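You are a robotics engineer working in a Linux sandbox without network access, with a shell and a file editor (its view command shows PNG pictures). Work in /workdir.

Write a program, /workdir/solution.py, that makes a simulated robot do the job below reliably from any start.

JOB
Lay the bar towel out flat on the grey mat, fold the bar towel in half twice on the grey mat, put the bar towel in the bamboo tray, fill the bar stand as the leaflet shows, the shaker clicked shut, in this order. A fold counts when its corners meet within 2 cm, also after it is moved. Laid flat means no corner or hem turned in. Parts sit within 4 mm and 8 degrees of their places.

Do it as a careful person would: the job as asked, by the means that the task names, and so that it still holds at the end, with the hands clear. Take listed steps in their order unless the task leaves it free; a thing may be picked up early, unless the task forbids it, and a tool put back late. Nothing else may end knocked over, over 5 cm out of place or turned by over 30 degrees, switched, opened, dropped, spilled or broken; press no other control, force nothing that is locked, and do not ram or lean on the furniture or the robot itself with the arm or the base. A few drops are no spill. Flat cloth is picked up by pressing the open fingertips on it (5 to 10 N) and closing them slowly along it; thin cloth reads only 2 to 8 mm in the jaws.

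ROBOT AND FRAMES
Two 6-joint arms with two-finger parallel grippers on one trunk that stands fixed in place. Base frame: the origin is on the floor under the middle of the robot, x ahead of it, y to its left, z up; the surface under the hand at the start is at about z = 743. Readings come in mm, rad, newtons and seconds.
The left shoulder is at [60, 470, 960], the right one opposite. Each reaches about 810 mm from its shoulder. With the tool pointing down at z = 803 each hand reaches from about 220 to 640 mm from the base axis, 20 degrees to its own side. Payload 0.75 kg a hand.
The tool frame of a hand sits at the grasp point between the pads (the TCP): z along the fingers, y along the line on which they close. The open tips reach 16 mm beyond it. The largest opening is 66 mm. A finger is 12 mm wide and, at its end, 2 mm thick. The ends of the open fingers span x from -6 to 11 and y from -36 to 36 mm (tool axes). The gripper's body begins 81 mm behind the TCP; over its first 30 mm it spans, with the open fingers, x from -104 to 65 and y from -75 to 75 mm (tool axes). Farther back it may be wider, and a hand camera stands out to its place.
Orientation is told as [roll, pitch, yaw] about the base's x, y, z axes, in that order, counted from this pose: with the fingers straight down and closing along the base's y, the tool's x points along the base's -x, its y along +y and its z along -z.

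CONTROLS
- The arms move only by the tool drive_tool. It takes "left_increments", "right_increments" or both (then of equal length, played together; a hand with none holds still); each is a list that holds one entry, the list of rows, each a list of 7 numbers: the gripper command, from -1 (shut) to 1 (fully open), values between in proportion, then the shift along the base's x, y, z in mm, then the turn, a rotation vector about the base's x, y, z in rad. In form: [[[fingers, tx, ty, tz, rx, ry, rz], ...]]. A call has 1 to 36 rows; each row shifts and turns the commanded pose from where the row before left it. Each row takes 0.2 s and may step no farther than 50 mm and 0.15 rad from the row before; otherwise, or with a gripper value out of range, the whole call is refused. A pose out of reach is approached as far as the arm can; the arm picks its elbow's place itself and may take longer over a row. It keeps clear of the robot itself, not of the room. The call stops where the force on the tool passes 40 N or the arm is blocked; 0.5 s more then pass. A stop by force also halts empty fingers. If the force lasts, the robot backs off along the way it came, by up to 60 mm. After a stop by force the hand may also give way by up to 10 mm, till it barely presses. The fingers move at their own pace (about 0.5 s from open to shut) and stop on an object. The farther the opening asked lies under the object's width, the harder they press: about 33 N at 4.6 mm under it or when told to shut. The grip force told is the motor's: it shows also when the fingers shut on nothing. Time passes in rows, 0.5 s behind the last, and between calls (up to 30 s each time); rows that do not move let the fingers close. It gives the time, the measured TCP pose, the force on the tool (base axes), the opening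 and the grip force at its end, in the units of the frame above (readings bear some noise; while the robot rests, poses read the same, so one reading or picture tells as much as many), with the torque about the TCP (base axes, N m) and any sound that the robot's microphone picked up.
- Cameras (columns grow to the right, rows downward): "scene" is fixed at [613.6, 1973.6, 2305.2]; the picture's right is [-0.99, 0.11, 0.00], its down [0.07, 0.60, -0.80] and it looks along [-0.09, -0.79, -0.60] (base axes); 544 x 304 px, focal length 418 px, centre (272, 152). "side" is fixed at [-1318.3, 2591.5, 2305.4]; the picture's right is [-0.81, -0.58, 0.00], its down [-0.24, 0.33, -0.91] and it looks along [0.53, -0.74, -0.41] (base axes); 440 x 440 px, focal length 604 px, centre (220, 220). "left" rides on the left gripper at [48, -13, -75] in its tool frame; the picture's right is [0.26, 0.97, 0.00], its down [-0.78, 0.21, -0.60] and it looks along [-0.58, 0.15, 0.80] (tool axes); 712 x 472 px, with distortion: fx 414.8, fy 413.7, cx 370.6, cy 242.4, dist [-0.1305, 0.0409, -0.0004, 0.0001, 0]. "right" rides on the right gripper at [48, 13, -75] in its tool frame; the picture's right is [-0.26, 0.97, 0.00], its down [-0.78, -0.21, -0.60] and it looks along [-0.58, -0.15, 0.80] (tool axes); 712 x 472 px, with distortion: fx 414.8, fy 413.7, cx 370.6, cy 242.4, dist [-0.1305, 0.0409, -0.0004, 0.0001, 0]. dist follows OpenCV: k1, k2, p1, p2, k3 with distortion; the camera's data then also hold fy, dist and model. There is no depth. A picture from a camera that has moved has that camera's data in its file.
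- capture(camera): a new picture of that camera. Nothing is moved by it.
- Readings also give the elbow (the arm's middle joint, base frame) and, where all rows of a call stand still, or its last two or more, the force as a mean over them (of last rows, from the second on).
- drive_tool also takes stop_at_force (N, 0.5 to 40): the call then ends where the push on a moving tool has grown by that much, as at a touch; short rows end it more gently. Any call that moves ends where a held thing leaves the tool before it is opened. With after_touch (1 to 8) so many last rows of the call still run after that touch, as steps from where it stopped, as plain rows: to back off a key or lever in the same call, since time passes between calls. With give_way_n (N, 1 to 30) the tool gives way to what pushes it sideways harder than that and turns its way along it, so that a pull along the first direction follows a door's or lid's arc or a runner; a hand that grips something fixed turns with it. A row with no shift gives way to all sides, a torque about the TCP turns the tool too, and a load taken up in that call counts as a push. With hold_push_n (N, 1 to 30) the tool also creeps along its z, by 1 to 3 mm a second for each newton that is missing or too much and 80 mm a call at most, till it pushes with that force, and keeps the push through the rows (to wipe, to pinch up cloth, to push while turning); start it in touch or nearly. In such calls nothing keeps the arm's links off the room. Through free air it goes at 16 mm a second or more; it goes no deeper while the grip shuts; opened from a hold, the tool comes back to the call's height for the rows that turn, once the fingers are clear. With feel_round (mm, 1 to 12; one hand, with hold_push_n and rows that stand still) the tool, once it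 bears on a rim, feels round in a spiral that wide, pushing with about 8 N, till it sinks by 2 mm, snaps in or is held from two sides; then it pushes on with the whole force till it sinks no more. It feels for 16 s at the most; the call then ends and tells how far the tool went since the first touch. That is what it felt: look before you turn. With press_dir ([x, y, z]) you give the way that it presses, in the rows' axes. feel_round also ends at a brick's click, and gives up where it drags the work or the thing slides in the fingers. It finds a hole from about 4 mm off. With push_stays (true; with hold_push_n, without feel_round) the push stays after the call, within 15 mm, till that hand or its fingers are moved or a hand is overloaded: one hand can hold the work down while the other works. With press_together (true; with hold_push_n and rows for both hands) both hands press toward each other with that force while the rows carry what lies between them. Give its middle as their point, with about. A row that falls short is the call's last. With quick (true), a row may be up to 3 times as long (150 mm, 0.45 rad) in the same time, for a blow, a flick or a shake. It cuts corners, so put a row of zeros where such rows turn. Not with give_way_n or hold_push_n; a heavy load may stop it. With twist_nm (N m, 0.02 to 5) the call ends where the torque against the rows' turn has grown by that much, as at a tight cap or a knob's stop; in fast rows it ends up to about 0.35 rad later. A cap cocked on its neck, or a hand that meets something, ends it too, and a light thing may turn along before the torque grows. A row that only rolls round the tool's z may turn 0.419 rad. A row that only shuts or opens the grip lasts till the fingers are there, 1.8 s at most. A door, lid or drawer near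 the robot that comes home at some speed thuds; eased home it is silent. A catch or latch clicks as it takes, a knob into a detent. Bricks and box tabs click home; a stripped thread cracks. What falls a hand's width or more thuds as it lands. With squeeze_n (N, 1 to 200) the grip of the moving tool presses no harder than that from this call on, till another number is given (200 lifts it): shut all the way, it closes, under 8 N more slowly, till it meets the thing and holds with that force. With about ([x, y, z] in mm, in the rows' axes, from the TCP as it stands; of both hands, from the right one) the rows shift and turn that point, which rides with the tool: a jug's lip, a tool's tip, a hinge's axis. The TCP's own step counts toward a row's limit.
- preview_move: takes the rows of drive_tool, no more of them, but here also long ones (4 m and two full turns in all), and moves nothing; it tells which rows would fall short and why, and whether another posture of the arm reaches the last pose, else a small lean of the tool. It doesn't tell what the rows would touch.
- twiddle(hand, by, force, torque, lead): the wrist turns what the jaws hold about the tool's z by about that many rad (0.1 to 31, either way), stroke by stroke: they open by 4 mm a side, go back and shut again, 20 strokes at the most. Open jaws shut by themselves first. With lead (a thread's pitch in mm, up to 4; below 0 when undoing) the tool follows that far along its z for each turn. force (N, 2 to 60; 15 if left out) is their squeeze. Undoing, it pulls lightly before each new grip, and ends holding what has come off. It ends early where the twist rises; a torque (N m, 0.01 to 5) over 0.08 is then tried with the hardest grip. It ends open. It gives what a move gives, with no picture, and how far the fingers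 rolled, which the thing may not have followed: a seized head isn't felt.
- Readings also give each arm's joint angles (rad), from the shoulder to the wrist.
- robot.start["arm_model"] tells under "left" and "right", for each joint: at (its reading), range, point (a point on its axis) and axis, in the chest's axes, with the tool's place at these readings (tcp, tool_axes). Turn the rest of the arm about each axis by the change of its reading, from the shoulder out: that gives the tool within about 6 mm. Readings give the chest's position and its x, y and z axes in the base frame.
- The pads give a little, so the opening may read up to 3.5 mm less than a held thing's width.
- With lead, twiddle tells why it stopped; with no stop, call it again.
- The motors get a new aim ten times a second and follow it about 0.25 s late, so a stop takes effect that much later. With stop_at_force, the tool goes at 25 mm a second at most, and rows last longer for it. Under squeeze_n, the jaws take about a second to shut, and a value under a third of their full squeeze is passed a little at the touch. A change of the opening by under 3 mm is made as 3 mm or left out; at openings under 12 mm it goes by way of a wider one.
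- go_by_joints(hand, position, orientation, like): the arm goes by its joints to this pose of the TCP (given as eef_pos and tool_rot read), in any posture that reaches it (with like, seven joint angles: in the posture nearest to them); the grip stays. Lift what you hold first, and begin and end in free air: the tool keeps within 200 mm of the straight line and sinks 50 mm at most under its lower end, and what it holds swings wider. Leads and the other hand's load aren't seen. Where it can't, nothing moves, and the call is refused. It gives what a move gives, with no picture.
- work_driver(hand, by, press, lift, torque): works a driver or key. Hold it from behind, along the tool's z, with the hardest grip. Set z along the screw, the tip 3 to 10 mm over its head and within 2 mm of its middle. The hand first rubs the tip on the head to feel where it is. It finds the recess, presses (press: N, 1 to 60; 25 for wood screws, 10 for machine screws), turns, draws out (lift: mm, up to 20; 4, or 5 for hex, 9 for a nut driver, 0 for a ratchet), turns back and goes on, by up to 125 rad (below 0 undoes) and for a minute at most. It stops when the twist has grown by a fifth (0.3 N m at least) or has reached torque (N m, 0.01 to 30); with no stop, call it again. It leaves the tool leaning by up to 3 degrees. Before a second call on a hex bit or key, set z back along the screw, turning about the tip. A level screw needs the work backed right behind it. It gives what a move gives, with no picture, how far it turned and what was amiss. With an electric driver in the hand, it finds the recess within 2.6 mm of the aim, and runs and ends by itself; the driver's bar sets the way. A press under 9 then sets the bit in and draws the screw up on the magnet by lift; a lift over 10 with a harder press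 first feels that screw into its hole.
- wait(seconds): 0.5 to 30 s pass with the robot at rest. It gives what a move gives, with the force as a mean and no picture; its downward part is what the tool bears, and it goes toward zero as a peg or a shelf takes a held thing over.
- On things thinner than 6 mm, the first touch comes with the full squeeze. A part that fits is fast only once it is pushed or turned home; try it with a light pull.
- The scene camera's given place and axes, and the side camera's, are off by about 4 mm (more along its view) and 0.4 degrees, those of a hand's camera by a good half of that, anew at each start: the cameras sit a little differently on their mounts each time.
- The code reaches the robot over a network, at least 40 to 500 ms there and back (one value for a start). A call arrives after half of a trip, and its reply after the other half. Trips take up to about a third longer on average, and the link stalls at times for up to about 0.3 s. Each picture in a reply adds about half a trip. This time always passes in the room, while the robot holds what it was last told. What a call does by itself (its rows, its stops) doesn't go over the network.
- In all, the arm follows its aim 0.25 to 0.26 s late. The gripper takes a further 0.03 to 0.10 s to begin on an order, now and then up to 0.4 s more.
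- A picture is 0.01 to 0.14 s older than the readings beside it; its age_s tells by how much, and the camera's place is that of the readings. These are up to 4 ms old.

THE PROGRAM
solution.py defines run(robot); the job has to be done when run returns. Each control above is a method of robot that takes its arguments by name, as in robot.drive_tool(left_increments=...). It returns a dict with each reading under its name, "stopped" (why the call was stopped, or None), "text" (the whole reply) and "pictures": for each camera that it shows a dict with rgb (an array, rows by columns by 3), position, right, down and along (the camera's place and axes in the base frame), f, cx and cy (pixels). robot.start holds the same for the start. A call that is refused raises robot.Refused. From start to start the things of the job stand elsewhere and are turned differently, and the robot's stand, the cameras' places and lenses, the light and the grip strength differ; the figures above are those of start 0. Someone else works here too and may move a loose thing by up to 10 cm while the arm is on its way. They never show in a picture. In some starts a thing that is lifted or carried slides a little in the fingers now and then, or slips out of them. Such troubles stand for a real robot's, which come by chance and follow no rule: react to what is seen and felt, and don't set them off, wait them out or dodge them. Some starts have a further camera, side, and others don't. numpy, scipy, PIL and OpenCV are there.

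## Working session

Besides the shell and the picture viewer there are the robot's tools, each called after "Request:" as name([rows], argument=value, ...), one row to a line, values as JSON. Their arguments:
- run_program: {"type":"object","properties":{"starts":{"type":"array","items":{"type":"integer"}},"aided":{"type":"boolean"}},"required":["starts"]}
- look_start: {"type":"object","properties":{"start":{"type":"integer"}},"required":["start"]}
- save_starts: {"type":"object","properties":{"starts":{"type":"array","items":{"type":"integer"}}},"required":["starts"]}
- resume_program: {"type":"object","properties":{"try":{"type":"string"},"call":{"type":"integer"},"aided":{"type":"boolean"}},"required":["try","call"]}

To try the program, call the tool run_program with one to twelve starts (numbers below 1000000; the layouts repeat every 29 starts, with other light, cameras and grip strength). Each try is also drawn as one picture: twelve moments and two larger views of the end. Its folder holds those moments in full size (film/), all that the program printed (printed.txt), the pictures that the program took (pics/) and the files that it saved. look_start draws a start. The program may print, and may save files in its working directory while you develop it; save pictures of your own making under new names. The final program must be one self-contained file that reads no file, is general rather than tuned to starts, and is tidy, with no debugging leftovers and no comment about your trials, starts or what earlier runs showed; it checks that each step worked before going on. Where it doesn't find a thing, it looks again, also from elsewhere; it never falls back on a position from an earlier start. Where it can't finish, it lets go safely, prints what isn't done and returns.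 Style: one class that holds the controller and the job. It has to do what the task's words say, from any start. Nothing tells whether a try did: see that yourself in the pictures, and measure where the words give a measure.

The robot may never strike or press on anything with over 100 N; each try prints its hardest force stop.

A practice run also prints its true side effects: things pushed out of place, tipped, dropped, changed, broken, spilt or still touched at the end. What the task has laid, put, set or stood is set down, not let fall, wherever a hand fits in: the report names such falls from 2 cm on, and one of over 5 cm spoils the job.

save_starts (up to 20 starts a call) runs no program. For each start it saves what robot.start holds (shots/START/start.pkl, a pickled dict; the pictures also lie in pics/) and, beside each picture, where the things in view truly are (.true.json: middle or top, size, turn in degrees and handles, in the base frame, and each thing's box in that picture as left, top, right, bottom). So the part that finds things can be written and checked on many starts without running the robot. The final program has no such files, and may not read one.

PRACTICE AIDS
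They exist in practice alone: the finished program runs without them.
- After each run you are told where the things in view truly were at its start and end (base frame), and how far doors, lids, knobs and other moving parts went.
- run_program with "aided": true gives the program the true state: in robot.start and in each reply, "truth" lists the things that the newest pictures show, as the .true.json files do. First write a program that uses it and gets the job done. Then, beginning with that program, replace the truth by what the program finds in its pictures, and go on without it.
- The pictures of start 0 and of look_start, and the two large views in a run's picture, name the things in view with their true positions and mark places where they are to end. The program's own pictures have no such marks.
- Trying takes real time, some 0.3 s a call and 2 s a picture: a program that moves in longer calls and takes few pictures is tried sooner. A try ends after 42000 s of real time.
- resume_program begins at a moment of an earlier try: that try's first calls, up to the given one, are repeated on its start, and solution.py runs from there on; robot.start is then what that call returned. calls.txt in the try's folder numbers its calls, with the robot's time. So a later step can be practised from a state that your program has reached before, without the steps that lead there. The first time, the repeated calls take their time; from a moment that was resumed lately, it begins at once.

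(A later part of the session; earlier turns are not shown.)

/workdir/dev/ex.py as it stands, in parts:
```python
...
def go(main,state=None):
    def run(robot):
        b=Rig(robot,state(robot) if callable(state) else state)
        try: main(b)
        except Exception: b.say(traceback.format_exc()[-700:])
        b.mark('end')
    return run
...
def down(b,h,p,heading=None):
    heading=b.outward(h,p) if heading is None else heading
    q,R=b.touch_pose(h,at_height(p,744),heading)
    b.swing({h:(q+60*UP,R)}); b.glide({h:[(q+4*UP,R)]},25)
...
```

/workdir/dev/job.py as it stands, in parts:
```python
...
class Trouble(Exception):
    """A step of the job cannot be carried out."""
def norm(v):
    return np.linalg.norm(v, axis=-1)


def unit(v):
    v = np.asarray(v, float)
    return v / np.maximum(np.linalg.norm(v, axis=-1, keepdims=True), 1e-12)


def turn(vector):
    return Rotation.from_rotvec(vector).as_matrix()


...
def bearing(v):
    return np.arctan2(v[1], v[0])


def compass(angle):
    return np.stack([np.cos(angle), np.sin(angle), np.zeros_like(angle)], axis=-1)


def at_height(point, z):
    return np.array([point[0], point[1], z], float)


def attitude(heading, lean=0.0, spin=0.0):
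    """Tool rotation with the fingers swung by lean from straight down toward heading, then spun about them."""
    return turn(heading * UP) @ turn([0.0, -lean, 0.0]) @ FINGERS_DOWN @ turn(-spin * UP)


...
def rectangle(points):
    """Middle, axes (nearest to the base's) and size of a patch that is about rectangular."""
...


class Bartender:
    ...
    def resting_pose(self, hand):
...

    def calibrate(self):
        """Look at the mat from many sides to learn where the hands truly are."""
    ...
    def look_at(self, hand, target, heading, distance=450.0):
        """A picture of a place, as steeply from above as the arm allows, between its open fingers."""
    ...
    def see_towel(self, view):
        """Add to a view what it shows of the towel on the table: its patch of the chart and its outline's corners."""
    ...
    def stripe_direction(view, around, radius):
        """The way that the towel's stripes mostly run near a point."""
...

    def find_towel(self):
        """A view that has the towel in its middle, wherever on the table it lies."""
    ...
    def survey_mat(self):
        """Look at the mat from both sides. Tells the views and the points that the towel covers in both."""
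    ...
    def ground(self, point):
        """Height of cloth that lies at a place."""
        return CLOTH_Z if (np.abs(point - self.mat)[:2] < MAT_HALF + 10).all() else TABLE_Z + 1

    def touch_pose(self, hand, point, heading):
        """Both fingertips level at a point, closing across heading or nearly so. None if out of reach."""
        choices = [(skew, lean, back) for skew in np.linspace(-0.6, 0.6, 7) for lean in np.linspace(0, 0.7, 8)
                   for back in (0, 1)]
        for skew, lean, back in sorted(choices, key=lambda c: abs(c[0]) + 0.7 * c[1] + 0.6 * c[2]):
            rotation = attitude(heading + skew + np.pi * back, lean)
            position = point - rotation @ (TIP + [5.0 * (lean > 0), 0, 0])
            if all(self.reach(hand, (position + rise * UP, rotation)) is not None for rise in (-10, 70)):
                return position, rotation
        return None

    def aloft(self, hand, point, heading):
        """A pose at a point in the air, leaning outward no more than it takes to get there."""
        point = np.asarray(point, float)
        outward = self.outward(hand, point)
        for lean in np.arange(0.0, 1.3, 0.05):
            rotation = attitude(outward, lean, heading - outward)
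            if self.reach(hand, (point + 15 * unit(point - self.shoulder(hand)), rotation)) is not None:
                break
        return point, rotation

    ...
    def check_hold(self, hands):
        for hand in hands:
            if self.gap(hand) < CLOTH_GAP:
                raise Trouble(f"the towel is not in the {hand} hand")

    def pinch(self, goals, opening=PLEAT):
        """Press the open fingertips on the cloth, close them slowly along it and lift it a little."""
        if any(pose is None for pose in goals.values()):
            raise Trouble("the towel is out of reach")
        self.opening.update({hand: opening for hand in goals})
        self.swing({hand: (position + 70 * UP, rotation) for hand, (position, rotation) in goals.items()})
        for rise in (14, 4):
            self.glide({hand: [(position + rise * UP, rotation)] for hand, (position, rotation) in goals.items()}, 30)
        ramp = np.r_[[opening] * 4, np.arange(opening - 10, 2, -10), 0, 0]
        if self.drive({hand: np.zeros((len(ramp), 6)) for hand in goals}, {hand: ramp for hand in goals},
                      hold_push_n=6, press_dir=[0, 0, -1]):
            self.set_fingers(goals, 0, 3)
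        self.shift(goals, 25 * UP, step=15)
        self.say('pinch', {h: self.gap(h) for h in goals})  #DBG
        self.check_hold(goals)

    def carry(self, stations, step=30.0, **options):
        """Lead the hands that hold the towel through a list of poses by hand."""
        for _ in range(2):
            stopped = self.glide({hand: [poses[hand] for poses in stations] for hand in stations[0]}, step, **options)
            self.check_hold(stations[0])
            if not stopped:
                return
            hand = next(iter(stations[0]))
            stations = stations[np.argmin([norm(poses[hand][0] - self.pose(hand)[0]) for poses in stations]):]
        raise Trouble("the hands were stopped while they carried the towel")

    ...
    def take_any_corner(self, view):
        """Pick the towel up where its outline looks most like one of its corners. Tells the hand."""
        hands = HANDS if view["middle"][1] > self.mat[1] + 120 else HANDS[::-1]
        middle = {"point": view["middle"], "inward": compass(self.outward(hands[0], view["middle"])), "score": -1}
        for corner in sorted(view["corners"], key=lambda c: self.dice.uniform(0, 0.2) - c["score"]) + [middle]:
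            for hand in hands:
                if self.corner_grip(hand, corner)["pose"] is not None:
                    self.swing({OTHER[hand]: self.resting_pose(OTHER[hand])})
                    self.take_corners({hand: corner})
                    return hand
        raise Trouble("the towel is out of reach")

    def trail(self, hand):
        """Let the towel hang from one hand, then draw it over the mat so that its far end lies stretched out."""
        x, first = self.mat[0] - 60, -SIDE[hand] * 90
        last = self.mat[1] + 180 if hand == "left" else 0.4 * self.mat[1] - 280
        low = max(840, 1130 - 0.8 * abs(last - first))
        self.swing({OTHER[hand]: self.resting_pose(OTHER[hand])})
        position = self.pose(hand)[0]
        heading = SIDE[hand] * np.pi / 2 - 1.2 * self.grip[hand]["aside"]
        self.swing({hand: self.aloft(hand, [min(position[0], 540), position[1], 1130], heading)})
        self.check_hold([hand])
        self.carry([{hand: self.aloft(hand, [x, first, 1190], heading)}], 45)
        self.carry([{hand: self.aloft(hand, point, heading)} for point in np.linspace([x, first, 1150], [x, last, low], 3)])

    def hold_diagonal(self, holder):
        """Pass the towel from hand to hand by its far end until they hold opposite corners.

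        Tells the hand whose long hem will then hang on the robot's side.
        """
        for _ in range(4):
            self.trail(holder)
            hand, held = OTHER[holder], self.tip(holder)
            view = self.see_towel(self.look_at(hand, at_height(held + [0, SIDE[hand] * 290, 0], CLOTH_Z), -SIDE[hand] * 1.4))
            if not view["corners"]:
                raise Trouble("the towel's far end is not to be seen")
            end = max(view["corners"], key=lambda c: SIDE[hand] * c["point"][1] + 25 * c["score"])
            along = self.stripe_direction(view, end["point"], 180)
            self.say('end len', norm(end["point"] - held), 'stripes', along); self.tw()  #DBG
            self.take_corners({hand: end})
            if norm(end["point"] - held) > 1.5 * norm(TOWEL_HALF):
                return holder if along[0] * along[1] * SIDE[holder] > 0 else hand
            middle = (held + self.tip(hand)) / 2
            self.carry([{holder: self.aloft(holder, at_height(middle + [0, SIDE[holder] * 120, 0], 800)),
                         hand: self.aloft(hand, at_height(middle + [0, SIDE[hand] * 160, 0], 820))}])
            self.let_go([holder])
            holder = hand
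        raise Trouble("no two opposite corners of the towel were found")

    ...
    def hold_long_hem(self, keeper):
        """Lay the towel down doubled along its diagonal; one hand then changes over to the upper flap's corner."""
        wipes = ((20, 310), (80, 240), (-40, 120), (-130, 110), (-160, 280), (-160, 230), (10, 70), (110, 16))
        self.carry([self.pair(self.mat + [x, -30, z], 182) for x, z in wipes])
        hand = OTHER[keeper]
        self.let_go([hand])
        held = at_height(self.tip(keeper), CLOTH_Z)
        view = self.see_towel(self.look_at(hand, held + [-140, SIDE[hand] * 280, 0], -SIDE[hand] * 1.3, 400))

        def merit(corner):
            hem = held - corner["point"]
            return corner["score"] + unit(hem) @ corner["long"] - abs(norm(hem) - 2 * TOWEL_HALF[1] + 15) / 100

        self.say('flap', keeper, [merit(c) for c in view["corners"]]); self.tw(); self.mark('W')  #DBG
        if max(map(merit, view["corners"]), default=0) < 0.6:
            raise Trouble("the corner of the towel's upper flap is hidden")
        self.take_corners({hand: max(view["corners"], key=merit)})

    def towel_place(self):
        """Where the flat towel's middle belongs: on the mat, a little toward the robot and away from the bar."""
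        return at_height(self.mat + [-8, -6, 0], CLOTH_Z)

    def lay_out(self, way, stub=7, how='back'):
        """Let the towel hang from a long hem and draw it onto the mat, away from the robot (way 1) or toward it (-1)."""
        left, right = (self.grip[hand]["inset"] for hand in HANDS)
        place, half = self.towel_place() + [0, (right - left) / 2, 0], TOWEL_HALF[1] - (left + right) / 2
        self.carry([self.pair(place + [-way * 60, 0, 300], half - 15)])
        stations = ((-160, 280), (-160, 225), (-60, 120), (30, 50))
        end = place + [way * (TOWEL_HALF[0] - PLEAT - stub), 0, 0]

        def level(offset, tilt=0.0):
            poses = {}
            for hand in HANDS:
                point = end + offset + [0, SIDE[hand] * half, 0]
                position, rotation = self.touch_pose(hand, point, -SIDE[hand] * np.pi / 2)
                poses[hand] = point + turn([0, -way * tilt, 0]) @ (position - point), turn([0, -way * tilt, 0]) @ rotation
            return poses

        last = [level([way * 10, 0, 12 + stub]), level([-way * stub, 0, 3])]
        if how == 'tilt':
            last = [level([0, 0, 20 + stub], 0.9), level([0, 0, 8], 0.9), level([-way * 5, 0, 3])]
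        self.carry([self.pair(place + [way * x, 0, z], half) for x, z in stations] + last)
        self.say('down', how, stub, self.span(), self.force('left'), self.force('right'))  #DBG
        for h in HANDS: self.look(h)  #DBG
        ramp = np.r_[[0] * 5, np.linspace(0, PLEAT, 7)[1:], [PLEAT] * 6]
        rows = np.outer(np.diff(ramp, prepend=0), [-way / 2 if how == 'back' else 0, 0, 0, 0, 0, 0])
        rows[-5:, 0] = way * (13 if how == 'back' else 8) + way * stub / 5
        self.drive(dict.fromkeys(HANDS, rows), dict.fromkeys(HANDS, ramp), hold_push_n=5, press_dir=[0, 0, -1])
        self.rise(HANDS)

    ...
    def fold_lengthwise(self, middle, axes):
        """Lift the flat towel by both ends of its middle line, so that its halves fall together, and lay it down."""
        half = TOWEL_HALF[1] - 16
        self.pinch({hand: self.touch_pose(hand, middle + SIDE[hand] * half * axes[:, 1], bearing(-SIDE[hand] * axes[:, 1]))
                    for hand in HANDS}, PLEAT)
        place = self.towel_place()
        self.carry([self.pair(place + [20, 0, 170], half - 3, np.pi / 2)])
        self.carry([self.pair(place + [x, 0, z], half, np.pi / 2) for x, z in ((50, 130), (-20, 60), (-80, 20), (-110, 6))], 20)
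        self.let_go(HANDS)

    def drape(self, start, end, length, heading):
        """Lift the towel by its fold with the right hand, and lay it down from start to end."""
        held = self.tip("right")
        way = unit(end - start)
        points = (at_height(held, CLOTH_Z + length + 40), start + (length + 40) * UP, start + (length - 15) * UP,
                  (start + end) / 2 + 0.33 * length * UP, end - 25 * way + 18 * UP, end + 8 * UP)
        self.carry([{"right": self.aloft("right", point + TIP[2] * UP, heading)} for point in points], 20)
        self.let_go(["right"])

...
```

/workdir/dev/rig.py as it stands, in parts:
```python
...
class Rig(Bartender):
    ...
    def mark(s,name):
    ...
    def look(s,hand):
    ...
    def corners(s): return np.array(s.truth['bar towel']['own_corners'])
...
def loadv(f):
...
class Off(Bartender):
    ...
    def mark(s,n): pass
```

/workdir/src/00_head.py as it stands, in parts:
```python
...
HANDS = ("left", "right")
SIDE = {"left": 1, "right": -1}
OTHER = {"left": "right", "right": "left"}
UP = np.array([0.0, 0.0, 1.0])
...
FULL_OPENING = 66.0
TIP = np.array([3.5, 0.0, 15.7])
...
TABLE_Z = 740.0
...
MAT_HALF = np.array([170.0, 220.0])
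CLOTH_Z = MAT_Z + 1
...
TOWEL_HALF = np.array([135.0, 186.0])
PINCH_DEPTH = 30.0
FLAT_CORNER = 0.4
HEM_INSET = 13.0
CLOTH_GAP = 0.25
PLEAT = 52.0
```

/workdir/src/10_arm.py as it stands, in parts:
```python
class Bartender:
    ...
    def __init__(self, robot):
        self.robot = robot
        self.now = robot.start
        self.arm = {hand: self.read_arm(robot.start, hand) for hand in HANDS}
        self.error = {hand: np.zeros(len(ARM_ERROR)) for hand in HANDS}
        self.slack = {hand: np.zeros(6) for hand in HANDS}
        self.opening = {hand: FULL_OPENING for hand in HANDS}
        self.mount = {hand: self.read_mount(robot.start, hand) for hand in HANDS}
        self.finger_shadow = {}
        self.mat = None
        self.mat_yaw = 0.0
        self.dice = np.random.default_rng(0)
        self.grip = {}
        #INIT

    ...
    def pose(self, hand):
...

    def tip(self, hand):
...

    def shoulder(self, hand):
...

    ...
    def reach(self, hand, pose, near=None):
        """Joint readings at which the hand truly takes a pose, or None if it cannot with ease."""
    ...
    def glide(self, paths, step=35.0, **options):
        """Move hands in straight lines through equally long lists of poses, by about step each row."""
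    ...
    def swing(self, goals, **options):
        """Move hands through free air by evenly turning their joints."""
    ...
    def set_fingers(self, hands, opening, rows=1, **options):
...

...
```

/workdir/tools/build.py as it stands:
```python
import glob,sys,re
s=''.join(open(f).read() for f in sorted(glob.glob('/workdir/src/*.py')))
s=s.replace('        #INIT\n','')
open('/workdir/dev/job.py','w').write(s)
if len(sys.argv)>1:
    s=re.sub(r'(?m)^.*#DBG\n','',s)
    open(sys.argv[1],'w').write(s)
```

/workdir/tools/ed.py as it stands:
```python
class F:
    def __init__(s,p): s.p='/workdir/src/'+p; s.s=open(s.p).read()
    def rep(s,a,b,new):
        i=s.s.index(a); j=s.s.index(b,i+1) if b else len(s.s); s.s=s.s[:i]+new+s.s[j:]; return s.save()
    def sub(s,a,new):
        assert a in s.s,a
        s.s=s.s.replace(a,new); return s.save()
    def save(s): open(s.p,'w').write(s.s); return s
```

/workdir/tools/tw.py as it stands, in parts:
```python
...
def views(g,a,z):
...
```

View /workdir/view/a.jpg

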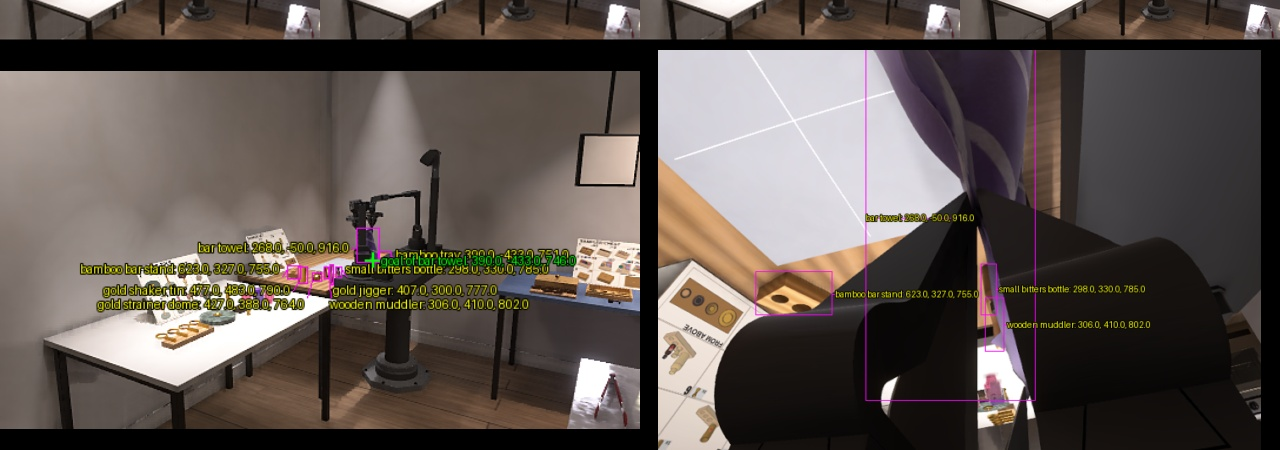

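```bash
cd /workdir
cat > /tmp/t.py <<'E'
import json,glob
for s in range(20):
    T={}
    for f in glob.glob(f'/workdir/shots/{s}/pics/*.true.json'):
        for t in json.load(open(f))['things']: T[t['name']]=t
    m=T['grey mat']['top']
    o=[(n.split()[-1][:4],int(p[0]-m[0]),int(p[1]-m[1])) for n,t in T.items() for p in [t.get('centre') or t.get('middle') or t.get('top')] if 100<p[1]-m[1]<310]
    print(s,int(m[0]),int(m[1]),o)
print(T['gold shaker tin'],T['bamboo bar stand'],T.get('leaflet'))
E
python3 /tmp/t.py
```

```text
0 456 -30 [('jigg', -99, 295), ('dome', -9, 290)]
1 456 -30 []
2 456 20 [('dome', -124, 283)]
3 456 -30 [('bott', -101, 309)]
4 406 20 [('jigg', -102, 273), ('cap', 128, 253)]
5 456 -30 [('jigg', -119, 286)]
6 406 20 [('tin', -62, 306), ('jigg', -148, 291), ('cap', 74, 263)]
7 406 -30 [('jigg', -101, 265), ('bott', 114, 251)]
8 456 -30 [('stan', 136, 268)]
9 456 -30 [('cap', 28, 287)]
10 456 -30 [('dome', -16, 295), ('cap', -123, 240)]
11 456 -30 [('cap', -40, 258)]
12 406 20 [('tin', 68, 288)]
13 456 20 [('jigg', -197, 212), ('dome', -52, 295), ('cap', -137, 301)]
14 456 -30 [('bott', -119, 279)]
15 406 -80 [('dome', -66, 298)]
16 456 -30 [('jigg', -168, 259), ('bott', -46, 306)]
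17 406 -30 [('cap', -12, 285)]
18 456 -30 [('bott', -69, 262)]
19 456 -30 [('jigg', -125, 284), ('dome', -32, 288)]
{'name': 'gold shaker tin', 'centre': [406.0, 412.0, 790.0], 'size': [58.0, 58.0, 100.0], 'yaw': 36.0, 'tilt': 0, 'foot_top_z': [740.0, 840.0], 'box': [629, 197, 747, 315]} {'name': 'bamboo bar stand', 'centre': [569.0, 314.0, 755.0], 'size': [220.0, 80.0, 30.0], 'yaw': 117.0, 'tilt': 0, 'foot_top_z': [740.0, 770.0], 'box': [391, 295, 597, 382]} None
```

```bash
cd /workdir && cat > src/40_towel.py <<'E'

    # ------------------------------------------------------------------ handling cloth

    def ground(self, point):
        """Height of cloth that lies at a place."""
        return CLOTH_Z if (np.abs(point - self.mat)[:2] < MAT_HALF + 10).all() else TABLE_Z + 1

    def touch_pose(self, hand, point, heading):
        """Both fingertips level at a point, closing across heading or nearly so. None if out of reach."""
        choices = [(skew, lean, back) for skew in np.linspace(-0.6, 0.6, 7) for lean in np.linspace(0, 0.7, 15)
                   for back in (0, 1)]
        for skew, lean, back in sorted(choices, key=lambda c: 2 * abs(c[0]) + 0.7 * c[1] + 0.8 * c[2]):
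            rotation = attitude(heading + skew + np.pi * back, lean)
            position = point - rotation @ (TIP + [min(5.0, 25 * lean), 0, 0])
            if all(self.reach(hand, (position + rise * UP, rotation)) is not None for rise in (-10, 70)):
                return position, rotation
        return None

    def aloft(self, hand, point, heading=None):
        """A pose at a point in the air, leaning outward no more than it takes to get there."""
        point = np.asarray(point, float)
        outward = self.outward(hand, point)
        for lean in np.arange(0.0, 1.3, 0.05):
            rotation = attitude(outward, lean, 0.0 if heading is None else heading - outward)
            if self.reach(hand, (point + 15 * unit(point - self.shoulder(hand)), rotation)) is not None:
                break
        return point, rotation

    def pair(self, middle, half):
        """Poses that face each other with the fingertips on either side of a point, tipped as far as need be."""
        poses = {}
        for hand in HANDS:
            axis = unit([-SIDE[hand], -np.clip((middle[2] - CLOTH_Z - 20) / 40, 0, 2), 0])
            for tilt in np.arange(0.0, 1.5, 0.05):
                rotation = turn(tilt * axis) @ attitude(-SIDE[hand] * np.pi / 2)
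                poses[hand] = middle + [0, SIDE[hand] * half, 0] - rotation @ TIP, rotation
                if self.reach(hand, (poses[hand][0] + [5, 0, 10], rotation)) is not None:
                    break
        return poses

    def span(self):
        return norm(self.tip("left") - self.tip("right"))

    def check_hold(self, hands):
        for hand in hands:
            if self.gap(hand) < CLOTH_GAP:
                raise Trouble(f"the towel is not in the {hand} hand")

    def come_down(self, goals, opening):
        """Bring the fingertips from above to just over the cloth."""
        if any(pose is None for pose in goals.values()):
            raise Trouble("the towel is out of reach")
        self.opening.update({hand: opening for hand in goals})
        self.swing({hand: (position + 70 * UP, rotation) for hand, (position, rotation) in goals.items()})
        for rise in (14, 4):
            self.glide({hand: [(position + rise * UP, rotation)] for hand, (position, rotation) in goals.items()}, 30)

    def rise(self, hands, height):
        count = int(height / 20) + 1
        self.drive(dict.fromkeys(hands, np.tile([0, 0, height / count, 0, 0, 0], (count, 1))))

    def pinch(self, goals, opening=PLEAT):
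        """Press the open fingertips on the cloth, close them slowly along it and lift it a little."""
        self.come_down(goals, opening)
        ramp = np.r_[[opening] * 4, np.arange(opening - 10, 2, -10), 0, 0]
        if self.drive(dict.fromkeys(goals, np.zeros((len(ramp), 6))), dict.fromkeys(goals, ramp),
                      hold_push_n=6, press_dir=[0, 0, -1]):
            self.set_fingers(goals, 0, 3)
        self.rise(goals, 30)
        self.say('pinch', {h: self.gap(h) for h in goals})  #DBG
        self.check_hold(goals)

    def carry(self, stations, step=30.0):
        """Lead the hands that hold the towel through a list of poses by hand."""
        stopped = self.glide({hand: [poses[hand] for poses in stations] for hand in stations[0]}, step)
        self.check_hold(stations[0])
        if stopped:
            raise Trouble("the hands were stopped while they carried the towel")

    def tauten(self, middle, half):
        """Lift the towel to a place and part the hands, but not against taut cloth. Tells half of their distance."""
        self.carry([self.pair(middle, min(self.span() / 2, half) - 12)])
        if self.glide({hand: [pose] for hand, pose in self.pair(middle, half).items()}, stop_at_force=18):
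            self.say('taut stop', self.span(), self.force('left'), self.force('right'))  #DBG
        self.check_hold(HANDS)
        self.say('taut', self.span(), 2 * half)  #DBG
        return min(half, self.span() / 2 + 2)

    def let_go(self, hands):
        self.set_fingers(hands, FULL_OPENING, 3)
        self.rise(hands, 60)

    # ------------------------------------------------------------------ spreading the towel

    def corner_pose(self, hand, corner, by_hem):
        """Where to pinch a corner: by a pleat along its long hem, or across its tip."""
        if by_hem:
            way, point = corner["long"], corner["point"] + HEM_INSET * corner["long"] + (PLEAT / 2 + STUB) * corner["short"]
        else:
            way, point = corner["inward"], corner["point"] + PINCH_DEPTH * corner["inward"]
        return self.touch_pose(hand, at_height(point, self.ground(point)), bearing(way))

    def take_corners(self, corners, by_hem=True):
        """Pinch corners, and note how much of the long hem each grip uses up."""
        self.say('corners', {h: (c['point'], round(c['score'], 2)) for h, c in corners.items()})  #DBG
        by_hem = {hand: by_hem and corner["score"] > FLAT_CORNER for hand, corner in corners.items()}
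        self.inset.update({hand: HEM_INSET if by_hem[hand] else 1.4 * PINCH_DEPTH for hand in corners})
        self.pinch({hand: self.corner_pose(hand, corner, by_hem[hand]) for hand, corner in corners.items()},
                   PLEAT if any(by_hem.values()) else FULL_OPENING)

    def take_any_corner(self, view):
        """Pick the towel up where its outline looks most like one of its corners. Tells the hand."""
        hands = HANDS if view["middle"][1] > self.mat[1] + 120 else HANDS[::-1]
        middle = {"point": view["middle"], "inward": compass(self.outward(hands[0], view["middle"])), "score": -1}
        for corner in sorted(view["corners"], key=lambda c: self.dice.uniform(0, 0.2) - c["score"]) + [middle]:
            for hand in hands:
                if self.corner_pose(hand, corner, False) is not None:
                    self.swing({OTHER[hand]: self.resting_pose(OTHER[hand])})
                    self.take_corners({hand: corner}, False)
                    return hand
        raise Trouble("the towel is out of reach")

    def trail(self, hand, twist):
        """Let the towel hang from one hand, then draw it over the mat so that its far end lies stretched out."""
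        x, first = self.mat[0] - 60, -SIDE[hand] * 90
        last = self.mat[1] + 180 if hand == "left" else 0.4 * self.mat[1] - 280
        low = max(840, 1130 - 0.8 * abs(last - first))
        self.swing({OTHER[hand]: self.resting_pose(OTHER[hand])})
        position = self.pose(hand)[0]
        heading = SIDE[hand] * (twist - np.pi / 2)
        self.swing({hand: self.aloft(hand, [min(position[0], 540), position[1], 1130], heading)})
        self.check_hold([hand])
        self.carry([{hand: self.aloft(hand, [x, first, 1190], heading)}], 45)
        self.carry([{hand: self.aloft(hand, point, heading)} for point in np.linspace([x, first, 1150], [x, last, low], 3)])

    def hold_diagonal(self, holder):
        """Trail the towel until its far end is a flat corner opposite the held one, and pinch that too.

        Tells the hand that has the new corner, and whether its long hem runs away from the robot (1) or toward it (-1).
        """
        for attempt, twist in enumerate((self.twist, 0.5, 0.0, 0.3, 0.5)):
            self.trail(holder, twist)
            hand, held = OTHER[holder], self.tip(holder)
            view = self.see_towel(self.look_at(hand, at_height(held + [0, SIDE[hand] * 290, 0], CLOTH_Z), -SIDE[hand] * 1.4))
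            if not view["corners"]:
                raise Trouble("the towel's far end is not to be seen")
            end = max(view["corners"], key=lambda c: SIDE[hand] * c["point"][1] + 25 * c["score"])
            along = self.stripe_direction(view, end["point"], 120)
            self.say('end len', norm(end["point"] - held), 'score', end['score'], 'stripes', along); self.tw()  #DBG
            if norm(end["point"] - held) < 1.55 * norm(TOWEL_HALF):
                self.take_corners({hand: end}, False)
                middle = (held + self.tip(hand)) / 2
                self.carry([{holder: self.aloft(holder, at_height(middle + [0, SIDE[holder] * 130, 0], 790)),
                             hand: self.aloft(hand, at_height(middle + [0, SIDE[hand] * 140, 0], 820))}])
                self.let_go([holder])
                holder = hand
            elif end["score"] > FLAT_CORNER or attempt >= 3:
                self.take_corners({hand: end})
                return hand, 1 if along[0] * along[1] * SIDE[holder] > 0 else -1
        raise Trouble("no two opposite corners of the towel were found")

    def hold_long_hem(self, keeper, way):
        """Lay the towel down doubled along its diagonal; one hand then changes over to the upper flap's corner."""
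        half = self.tauten(self.mat + [-20, -40, 310], 186)
        wipes = ((70, 240), (-50, 120), (-130, 110), (-140, 280), (-140, 230), (20, 70), (120, 16))
        self.carry([self.pair(self.mat + [-way * x - 20, -40, z], half) for x, z in wipes])
        hand = OTHER[keeper]
        self.let_go([hand])
        held = at_height(self.tip(keeper), CLOTH_Z)
        view = self.see_towel(self.look_at(hand, held + [way * 150, SIDE[hand] * 270, 0], -SIDE[hand] * 1.3, 400))

        def merit(corner):
            hem = held - corner["point"]
            return corner["score"] + unit(hem) @ corner["long"] - abs(norm(hem) - 2 * TOWEL_HALF[1] + 20) / 100

        self.say('flap', keeper, np.array([merit(c) for c in view["corners"]])); self.tw(); self.mark('W')  #DBG
        if max(map(merit, view["corners"]), default=0) < 0.2:
            raise Trouble("the corner of the towel's upper flap is hidden")
        self.take_corners({hand: max(view["corners"], key=merit)})

    def towel_place(self):
        """Where the flat towel's middle belongs: on the mat, a little toward the robot and away from the bar."""
        return at_height(self.mat + [-15, -18, 0], CLOTH_Z)

    def lay_out(self, way, back=0):
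        """Let the towel hang from a long hem and draw it onto the mat, away from the robot (way 1) or toward it (-1).

        The hands land moving backward, which sweeps the held hem outward; then they open the pleats on the mat.
        """
        left, right = (self.inset[hand] for hand in HANDS)
        place = self.towel_place() + [0, (right - left) / 2, 0]
        half = self.tauten(place + [-way * 60, 0, 300], TOWEL_HALF[1] - (left + right) / 2)
        end = TOWEL_HALF[0] - PLEAT - STUB
        stations = ((-165, 280), (-165, 225), (-65, 120), (15, 55), (end, 30), (end - 24, 3))
        self.carry([self.pair(place + [way * x, 0, z], half) for x, z in stations])
        self.say('down', back, self.span(), self.force('left'), self.force('right'))  #DBG
        ramp = np.r_[[0] * 5, np.linspace(0, PLEAT, 7)[1:], [PLEAT] * 6]
        rows = np.outer(np.diff(ramp, prepend=0), [-way * back / 2, 0, 0, 0, 0, 0])
        rows[-5:, 0] = way * (35 + (1 + back) * PLEAT / 2) / 5
        self.drive(dict.fromkeys(HANDS, rows), dict.fromkeys(HANDS, ramp), hold_push_n=5, press_dir=[0, 0, -1])
        self.rise(HANDS, 50)

    @staticmethod
    def outermost(views, direction):
        return max(views["left"]["corners"] + views["right"]["corners"], key=lambda c: c["point"] @ direction + 30 * c["score"])

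    def lay_again(self, views, axes, back):
        """Take the better long hem by its corners and lay the towel anew."""
        hems = {way: {hand: self.outermost(views, axes @ [way, SIDE[hand], 0]) for hand in HANDS} for way in (1, -1)}
        way = max(hems, key=lambda way: sum(corner["score"] for corner in hems[way].values()))
        self.take_corners(hems[way])
        self.lay_out(way, back)

    def smooth(self, views, axes, way):
        """Press on two opposite corners and stroke them apart."""
        goals, rows = {}, {}
        for hand in HANDS:
            out = SIDE[hand] * np.array([way, 1, 0])
            point = self.outermost(views, axes @ out)["point"] - axes @ (out * [16, 30, 0])
            goals[hand] = self.touch_pose(hand, point, bearing(-axes @ (out * [0, 1, 0])))
            rows[hand] = np.outer([0] * 4 + [6] * 5, np.r_[unit(axes @ (out * [*TOWEL_HALF, 0])), 0, 0, 0])
        self.come_down(goals, 0)
        self.drive(rows, hold_push_n=3, press_dir=[0, 0, -1])
        self.rise(HANDS, 50)

    # ------------------------------------------------------------------ folding

    def fold_lengthwise(self, middle, axes):
        """Lift the flat towel by both ends of its middle line, so that its halves fall together, and lay it down."""
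        half = TOWEL_HALF[1] - 16
        self.pinch({hand: self.touch_pose(hand, middle + SIDE[hand] * half * axes[:, 1], bearing(-SIDE[hand] * axes[:, 1]))
                    for hand in HANDS}, PLEAT)
        place = self.towel_place()
        self.carry([self.pair(place + [x, 0, z], half) for x, z in ((0, 170), (60, 135), (-10, 60), (-70, 20), (-100, 6))], 20)
        self.let_go(HANDS)

    def drape(self, start, end, length, heading):
        """Lift the towel by its fold with the right hand, and lay it down from start to end."""
        held = self.tip("right")
        way = unit(end - start)
        points = (at_height(held, CLOTH_Z + length + 40), start + (length + 40) * UP, start + (length - 15) * UP,
                  (start + end) / 2 + 0.33 * length * UP, end - 25 * way + 18 * UP, end + 8 * UP)
        self.carry([{"right": self.aloft("right", point + TIP[2] * UP, heading)} for point in points], 20)
        self.let_go(["right"])

    def fold_across(self, middle, axes):
        self.swing({"left": self.resting_pose("left")})
        self.pinch({"right": self.touch_pose("right", middle + UP, bearing(axes[:, 0]))}, FULL_OPENING)
        place = at_height(self.mat + [-70, 0, 0], CLOTH_Z)
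        self.drape(place + [0, 35, 0], place + [0, -160, 0], TOWEL_HALF[1], 0.0)
E
python3 - <<'E'
import sys; sys.path.insert(0,'tools')
from ed import F
F('00_head.py').sub('HEM_INSET = 13.0','HEM_INSET = 13.0\nSTUB = 10.0').sub('PINCH_DEPTH = 30.0','PINCH_DEPTH = 32.0')
F('10_arm.py').sub('self.grip = {}','self.inset = {}')
E
python3 tools/build.py
cat > dev/dry.py <<'E'
from rig import *
class Dry(Off):
    def __init__(s,f='/workdir/runs/018_start0',mat=None):
        super().__init__(f); s.inset={}
        if mat: s.mat=at_height(mat,743)
        s.q={h:s.reach(h,s.resting_pose(h)) for h in HANDS}; s.rows=0
    def joints(s,h): return s.q[h]
    def gap(s,h): return max(3,s.opening[h])
    def force(s,h): return np.zeros(3)
    def say(s,*a): pass
    def follow(s,tracks,**o):
        for h,t in tracks.items():
            d=np.abs(np.diff(np.r_[[s.q[h]],t],axis=0)).max()
            if d>0.45: print('jump',h,round(d,2),s.pose(h)[0])
            s.q[h]=t[-1]
        s.rows+=len(t)
    def drive(s,steps,openings=None,**o):
        for h,t in steps.items():
            p,R=s.pose(h); q=s.reach(h,(p+t[:,:3].sum(0),R),s.q[h])
            if q is None: print('edge',h,p+t[:,:3].sum(0))
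            else: s.q[h]=q
            if openings and h in openings: s.opening[h]=np.broadcast_to(openings[h],len(t))[-1]
MATS=([456,-30],[456,20],[406,-80],[406,20])
E
cat > /tmp/t.py <<'E'
import sys; sys.path[:0]=['/workdir/dev','/workdir/tools']
from dry import *
for m in MATS:
    b=Dry(mat=m); b.twist=0.2; print(m)
    vs=[loadv('/workdir/runs/018_start0/v/0058_right.pkl'),loadv('/workdir/runs/018_start0/v/0070_left.pkl'),loadv('/workdir/runs/018_start0/v/0083_left.pkl')]
    b.look=lambda h: vs.pop(0)
    k=b.hold_diagonal(b.take_any_corner(b.see_towel(b.look(0)))); print(k)
    try: b.hold_long_hem(*k)
    except Trouble as e: print(e)
    b.inset=dict(left=13,right=13); b.lay_out(1); b.lay_out(-1,1)
    for tw in (0,0.5): b.trail('left',tw); b.trail('right',tw)
    V={'left':b.see_towel(loadv('/workdir/runs/019_start9/v/0096_left.pkl')),'right':b.see_towel(loadv('/workdir/runs/019_start9/v/0097_right.pkl'))}
    b.smooth(V,np.eye(3),1); b.smooth(V,np.eye(3),-1); b.lay_again(V,np.eye(3),0)
    b.fold_lengthwise(b.towel_place(),np.eye(3)); b.fold_across(b.towel_place(),np.eye(3))
print([(c['point'],round(c['score'],2)) for v in V.values() for c in v['corners']])
E
python3 /tmp/t.py
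```

```text
[456, -30]
('left', 1)
edge left [551.  121.5 762.7]
edge left [551.  121.5 762.7]
[456, 20]
('left', 1)
[406, -80]
('left', 1)
edge left [501.   71.5 762.7]
edge left [501.   71.5 762.7]
[406, 20]
('left', 1)
[(array([ 382. , -229.6,  744. ]), np.float64(-0.58)), (array([ 605.4, -225.2,  744. ]), np.float64(0.42)), (array([366. , 143.7, 744. ]), np.float64(-0.48)), (array([ 370.4, -172.7,  744. ]), np.float64(-1.5)), (array([ 373.7, -221.9,  744. ]), np.float64(0.24)), (array([ 610.2, -129.4,  744. ]), np.float64(-0.12)), (array([608.2, 149.7, 744. ]), np.float64(0.59)), (array([365.6, 158.4, 744. ]), np.float64(-0.58))]
```

```bash
cd /workdir && python3 - <<'E'
import sys; sys.path.insert(0,'tools')
from ed import F
F('40_towel.py').sub('turn(tilt * axis) @ attitude(-SIDE[hand] * np.pi / 2)','turn(tilt * axis) @ attitude(-SIDE[hand] * np.pi / 2, 0.1)')
E
python3 tools/build.py; python3 /tmp/t.py | head -8
cat > solution.py <<'E'
import sys; sys.path.insert(0,'/workdir/dev')
from ex import *
V={0:(0.1,0),2:(0.1,-1),4:(0.1,0),7:(0.3,-1),9:(0.3,0),15:(0.3,1)}
def main(b):
    b.calibrate(); b.twist,back=V[b.start_no]
    b.swing({h:b.resting_pose(h) for h in HANDS}); b.mark('cal')
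    k,way=b.hold_diagonal(b.take_any_corner(b.find_towel()))
    b.hold_long_hem(k,way)
    b.lay_out(way,back)
    def sv(n):
        views,pts=b.survey_mat(); m,a,s=rectangle(pts); b.say('RECT',n,m-b.mat,bearing(a[:,0]),s,len(pts)); b.mark(n); return views,m,a
    op=lambda: b.truth['bar towel']['lies_open']
    views,m,a=sv('laid')
    for k in range(2):
        if op()<0.98:
            b.smooth(views,a,1); views,m,a=sv('s1')
            b.smooth(views,a,-1); views,m,a=sv('s2')
        if op()>0.95 or k: break
        b.lay_again(views,a,0 if back else -1); views,m,a=sv('again')
    if op()>0.92:
        b.fold_lengthwise(m,a); views,m,a=sv('f1')
        b.fold_across(m,a); views,m,a=sv('f2')
run=go(main)
E
cat > tools/log.sh <<'E'
for d in /workdir/runs/$1_start*; do echo "== ${d##*start}"; grep -h -E "$2|Trouble:|Error" $d/out.txt | sed 's/np.float64//g; s/array//g; s/  */ /g' | cut -c1-${3:-140}; done
E
```

```text
[456, -30]
('left', 1)
edge left [551.  123.1 763. ]
edge left [551.  123.1 763. ]
[456, 20]
('left', 1)
[406, -80]
('left', 1)
```

Request:
run_program(starts=[0,2,4,7,9,15], aided=true)

```text
start 0: the program ran to its end; ended at 315 s after 140 calls; force stops 0; side effects: none; picture: runs/021_start0/film.png
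truly, at the start (base frame, mm): bar towel middle [674.0, -397.0, 763.0], its own corners [[721.0, -451.0, 752.0], [776.0, -385.0, 743.0], [745.0, -347.0, 758.0], [612.0, -490.0, 741.0]], 19% lying open; grey mat top [456.0, -30.0, 743.0], turned -90.0 degrees; towel tray top [392.0, -413.0, 746.0], turned -86.0 degrees; bamboo bar stand middle [597.0, 416.0, 755.0], turned 65.0 degrees; gold shaker tin middle [389.0, 514.0, 790.0], turned -4.0 degrees; gold jigger middle [357.0, 265.0, 777.0], turned -46.0 degrees; small bitters bottle middle [382.0, 429.0, 785.0], turned 95.0 degrees; wooden muddler middle [327.0, 443.0, 802.0], turned -121.0 degrees; gold strainer dome middle [447.0, 260.0, 764.0], turned -162.0 degrees; gold shaker cap middle [418.0, 361.0, 751.0], turned 12.0 degrees
truly, at the end (base frame, mm): bar towel middle [447.0, -24.0, 745.0], its own corners [[364.0, 141.0, 744.0], [561.0, 169.0, 744.0], [596.0, -204.0, 744.0], [321.0, -218.0, 744.0]], 92% lying open; grey mat top [456.0, -30.0, 743.0], turned -90.0 degrees; towel tray top [392.0, -413.0, 746.0], turned -86.0 degrees; bamboo bar stand middle [597.0, 416.0, 755.0], turned 65.0 degrees; gold shaker tin middle [389.0, 514.0, 790.0], turned -4.0 degrees; gold jigger middle [357.0, 265.0, 777.0], turned -46.0 degrees; small bitters bottle middle [382.0, 429.0, 785.0], turned 95.0 degrees; wooden muddler middle [327.0, 443.0, 802.0], turned -121.0 degrees; gold strainer dome middle [447.0, 260.0, 764.0], turned -162.0 degrees; gold shaker cap middle [418.0, 361.0, 751.0], turned 12.0 degrees; bamboo tray middle [392.0, -413.0, 751.0], turned -86.0 degrees

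start 2: the program ran to its end; ended at 272 s after 140 calls; force stops 0; side effects: none; picture: runs/021_start2/film.png
truly, at the start (base frame, mm): bar towel middle [650.0, -303.0, 761.0], its own corners [[672.0, -366.0, 741.0], [760.0, -320.0, 753.0], [725.0, -247.0, 741.0], [558.0, -358.0, 741.0]], 18% lying open; grey mat top [456.0, 20.0, 743.0], turned -90.0 degrees; towel tray top [409.0, -406.0, 746.0], turned -90.0 degrees; bamboo bar stand middle [585.0, 359.0, 755.0], turned -103.0 degrees; gold shaker tin middle [473.0, 456.0, 790.0], turned 80.0 degrees; gold jigger middle [283.0, 460.0, 777.0], turned -109.0 degrees; small bitters bottle middle [424.0, 367.0, 785.0], turned -136.0 degrees; wooden muddler middle [399.0, 477.0, 802.0], turned -111.0 degrees; gold strainer dome middle [332.0, 303.0, 764.0], turned 111.0 degrees; gold shaker cap middle [343.0, 389.0, 751.0], turned 114.0 degrees; bamboo tray middle [409.0, -406.0, 751.0], turned -90.0 degrees
truly, at the end (base frame, mm): bar towel middle [439.0, 9.0, 746.0], its own corners [[357.0, 186.0, 744.0], [559.0, 195.0, 744.0], [580.0, -179.0, 744.0], [309.0, -173.0, 744.0]], 86% lying open; grey mat top [456.0, 20.0, 743.0], turned -90.0 degrees; towel tray top [409.0, -406.0, 746.0], turned -90.0 degrees; bamboo bar stand middle [585.0, 359.0, 755.0], turned -103.0 degrees; gold shaker tin middle [473.0, 456.0, 790.0], turned 80.0 degrees; gold jigger middle [283.0, 460.0, 777.0], turned -109.0 degrees; small bitters bottle middle [424.0, 367.0, 785.0], turned -136.0 degrees; wooden muddler middle [399.0, 477.0, 802.0], turned -111.0 degrees; gold strainer dome middle [332.0, 303.0, 764.0], turned 111.0 degrees; gold shaker cap middle [343.0, 389.0, 751.0], turned 114.0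 degrees; bamboo tray middle [409.0, -406.0, 751.0], turned -90.0 degrees

start 4: the program ran to its end; ended at 303 s after 163 calls; force stops 0; side effects: none; picture: runs/021_start4/film.png
truly, at the start (base frame, mm): bar towel middle [574.0, -377.0, 762.0], its own corners [[602.0, -438.0, 741.0], [679.0, -386.0, 752.0], [619.0, -339.0, 783.0], [503.0, -465.0, 741.0]], 20% lying open; grey mat top [406.0, 20.0, 743.0], turned -90.0 degrees; towel tray top [351.0, -410.0, 746.0], turned -87.0 degrees; bamboo bar stand middle [532.0, 439.0, 755.0], turned -79.0 degrees; gold shaker tin middle [321.0, 516.0, 790.0], turned 97.0 degrees; gold jigger middle [304.0, 293.0, 777.0], turned -1.0 degrees; small bitters bottle middle [261.0, 349.0, 785.0], turned -117.0 degrees; wooden muddler middle [323.0, 364.0, 802.0], turned -93.0 degrees; gold strainer dome middle [423.0, 384.0, 764.0], turned 87.0 degrees; gold shaker cap middle [534.0, 273.0, 751.0], turned 31.0 degrees; bamboo tray middle [351.0, -410.0, 751.0], turned -87.0 degrees
truly, at the end (base frame, mm): bar towel middle [333.0, -36.0, 758.0], its own corners [[329.0, 102.0, 746.0], [384.0, 28.0, 744.0], [404.0, 6.0, 744.0], [320.0, 5.0, 746.0]], 27% lying open; grey mat top [406.0, 20.0, 743.0], turned -90.0 degrees; towel tray top [351.0, -410.0, 746.0], turned -87.0 degrees; bamboo bar stand middle [532.0, 439.0, 755.0], turned -79.0 degrees; gold shaker tin middle [321.0, 516.0, 790.0], turned 97.0 degrees; gold jigger middle [304.0, 293.0, 777.0], turned -1.0 degrees; small bitters bottle middle [261.0, 349.0, 785.0], turned -117.0 degrees; wooden muddler middle [323.0, 364.0, 802.0], turned -93.0 degrees; gold strainer dome middle [423.0, 384.0, 764.0], turned 87.0 degrees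; gold shaker cap middle [534.0, 273.0, 751.0], turned 31.0 degrees; bamboo tray middle [351.0, -410.0, 751.0], turned -87.0 degrees

start 7: the program ran to its end; ended at 231 s after 141 calls; force stops 0; side effects: none; picture: runs/021_start7/film.png
truly, at the start (base frame, mm): bar towel middle [628.0, -363.0, 759.0], its own corners [[649.0, -423.0, 741.0], [735.0, -376.0, 762.0], [731.0, -336.0, 753.0], [536.0, -448.0, 741.0]], 22% lying open; grey mat top [406.0, -30.0, 743.0], turned -90.0 degrees; towel tray top [331.0, -431.0, 746.0], turned -87.0 degrees; bamboo bar stand middle [560.0, 375.0, 755.0], turned -62.0 degrees; gold shaker tin middle [309.0, 459.0, 790.0], turned 8.0 degrees; gold jigger middle [305.0, 235.0, 777.0], turned 109.0 degrees; small bitters bottle middle [520.0, 221.0, 785.0], turned 57.0 degrees; wooden muddler middle [285.0, 357.0, 802.0], turned -82.0 degrees; gold strainer dome middle [362.0, 344.0, 764.0], turned -34.0 degrees; gold shaker cap middle [275.0, 307.0, 751.0], turned -90.0 degrees; bamboo tray middle [331.0, -431.0, 751.0], turned -87.0 degrees
truly, at the end (base frame, mm): bar towel middle [382.0, -43.0, 746.0], its own corners [[302.0, 128.0, 744.0], [502.0, 150.0, 744.0], [526.0, -226.0, 744.0], [250.0, -233.0, 744.0]], 91% lying open; grey mat top [406.0, -30.0, 743.0], turned -90.0 degrees; towel tray top [331.0, -431.0, 746.0], turned -87.0 degrees; bamboo bar stand middle [560.0, 375.0, 755.0], turned -62.0 degrees; gold shaker tin middle [309.0, 459.0, 790.0], turned 8.0 degrees; gold jigger middle [305.0, 235.0, 777.0], turned 109.0 degrees; small bitters bottle middle [520.0, 221.0, 785.0], turned 57.0 degrees; wooden muddler middle [285.0, 357.0, 802.0], turned -82.0 degrees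; gold strainer dome middle [362.0, 344.0, 764.0], turned -34.0 degrees; gold shaker cap middle [275.0, 307.0, 751.0], turned -90.0 degrees; bamboo tray middle [331.0, -431.0, 751.0], turned -87.0 degrees

start 9: the program ran to its end; ended at 376 s after 181 calls; force stops 0; side effects: none; picture: runs/021_start9/film.png
truly, at the start (base frame, mm): bar towel middle [655.0, -443.0, 762.0], its own corners [[687.0, -516.0, 741.0], [755.0, -463.0, 749.0], [722.0, -380.0, 741.0], [576.0, -517.0, 741.0]], 20% lying open; grey mat top [456.0, -30.0, 743.0], turned -90.0 degrees; towel tray top [390.0, -433.0, 746.0], turned -93.0 degrees; bamboo bar stand middle [623.0, 327.0, 755.0], turned -71.0 degrees; gold shaker tin middle [477.0, 483.0, 790.0], turned 171.0 degrees; gold jigger middle [407.0, 300.0, 777.0], turned -139.0 degrees; small bitters bottle middle [298.0, 330.0, 785.0], turned -141.0 degrees; wooden muddler middle [306.0, 410.0, 802.0], turned -61.0 degrees; gold strainer dome middle [427.0, 388.0, 764.0], turned 90.0 degrees; gold shaker cap middle [484.0, 257.0, 751.0], turned 93.0 degrees; bamboo tray middle [390.0, -433.0, 751.0], turned -93.0 degrees
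truly, at the end (base frame, mm): bar towel middle [370.0, -96.0, 758.0], its own corners [[308.0, 20.0, 744.0], [470.0, -41.0, 744.0], [455.0, -51.0, 745.0], [353.0, -16.0, 746.0]], 29% lying open; grey mat top [456.0, -30.0, 743.0], turned -90.0 degrees; towel tray top [390.0, -433.0, 746.0], turned -93.0 degrees; bamboo bar stand middle [623.0, 327.0, 755.0], turned -71.0 degrees; gold shaker tin middle [477.0, 483.0, 790.0], turned 171.0 degrees; gold jigger middle [407.0, 300.0, 777.0], turned -139.0 degrees; small bitters bottle middle [298.0, 330.0, 785.0], turned -141.0 degrees; wooden muddler middle [306.0, 410.0, 802.0], turned -61.0 degrees; gold strainer dome middle [427.0, 388.0, 764.0], turned 90.0 degrees; gold shaker cap middle [484.0, 257.0, 751.0], turned 93.0 degrees; bamboo tray middle [390.0, -433.0, 751.0], turned -93.0 degrees

start 15: the program ran to its end; ended at 176 s after 107 calls; force stops 0; side effects: none; picture: runs/021_start15/film.png
truly, at the start (base frame, mm): bar towel middle [577.0, -488.0, 761.0], its own corners [[611.0, -560.0, 741.0], [681.0, -503.0, 741.0], [658.0, -450.0, 742.0], [511.0, -578.0, 741.0]], 20% lying open; grey mat top [406.0, -80.0, 743.0], turned -90.0 degrees; towel tray top [356.0, -472.0, 746.0], turned -91.0 degrees; bamboo bar stand middle [551.0, 321.0, 755.0], turned -87.0 degrees; gold shaker tin middle [409.0, 382.0, 790.0], turned -158.0 degrees; gold jigger middle [336.0, 318.0, 777.0], turned 172.0 degrees; small bitters bottle middle [276.0, 428.0, 785.0], turned -103.0 degrees; wooden muddler middle [407.0, 236.0, 802.0], turned -87.0 degrees; gold strainer dome middle [340.0, 218.0, 764.0], turned 91.0 degrees; bamboo tray middle [356.0, -472.0, 751.0], turned -91.0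 degrees
truly, at the end (base frame, mm): bar towel middle [329.0, -120.0, 752.0], its own corners [[452.0, -96.0, 744.0], [258.0, 74.0, 744.0], [256.0, -271.0, 744.0], [426.0, -265.0, 744.0]], 43% lying open; grey mat top [406.0, -80.0, 743.0], turned -90.0 degrees; towel tray top [356.0, -472.0, 746.0], turned -91.0 degrees; bamboo bar stand middle [551.0, 321.0, 755.0], turned -87.0 degrees; gold shaker tin middle [409.0, 382.0, 790.0], turned -158.0 degrees; gold jigger middle [336.0, 318.0, 777.0], turned 172.0 degrees; small bitters bottle middle [276.0, 428.0, 785.0], turned -103.0 degrees; wooden muddler middle [407.0, 236.0, 802.0], turned -87.0 degrees; gold strainer dome middle [340.0, 218.0, 764.0], turned 91.0 degrees; gold shaker cap middle [236.0, 205.0, 751.0], turned -177.0 degrees; bamboo tray middle [356.0, -472.0, 751.0], turned -91.0 degrees
```

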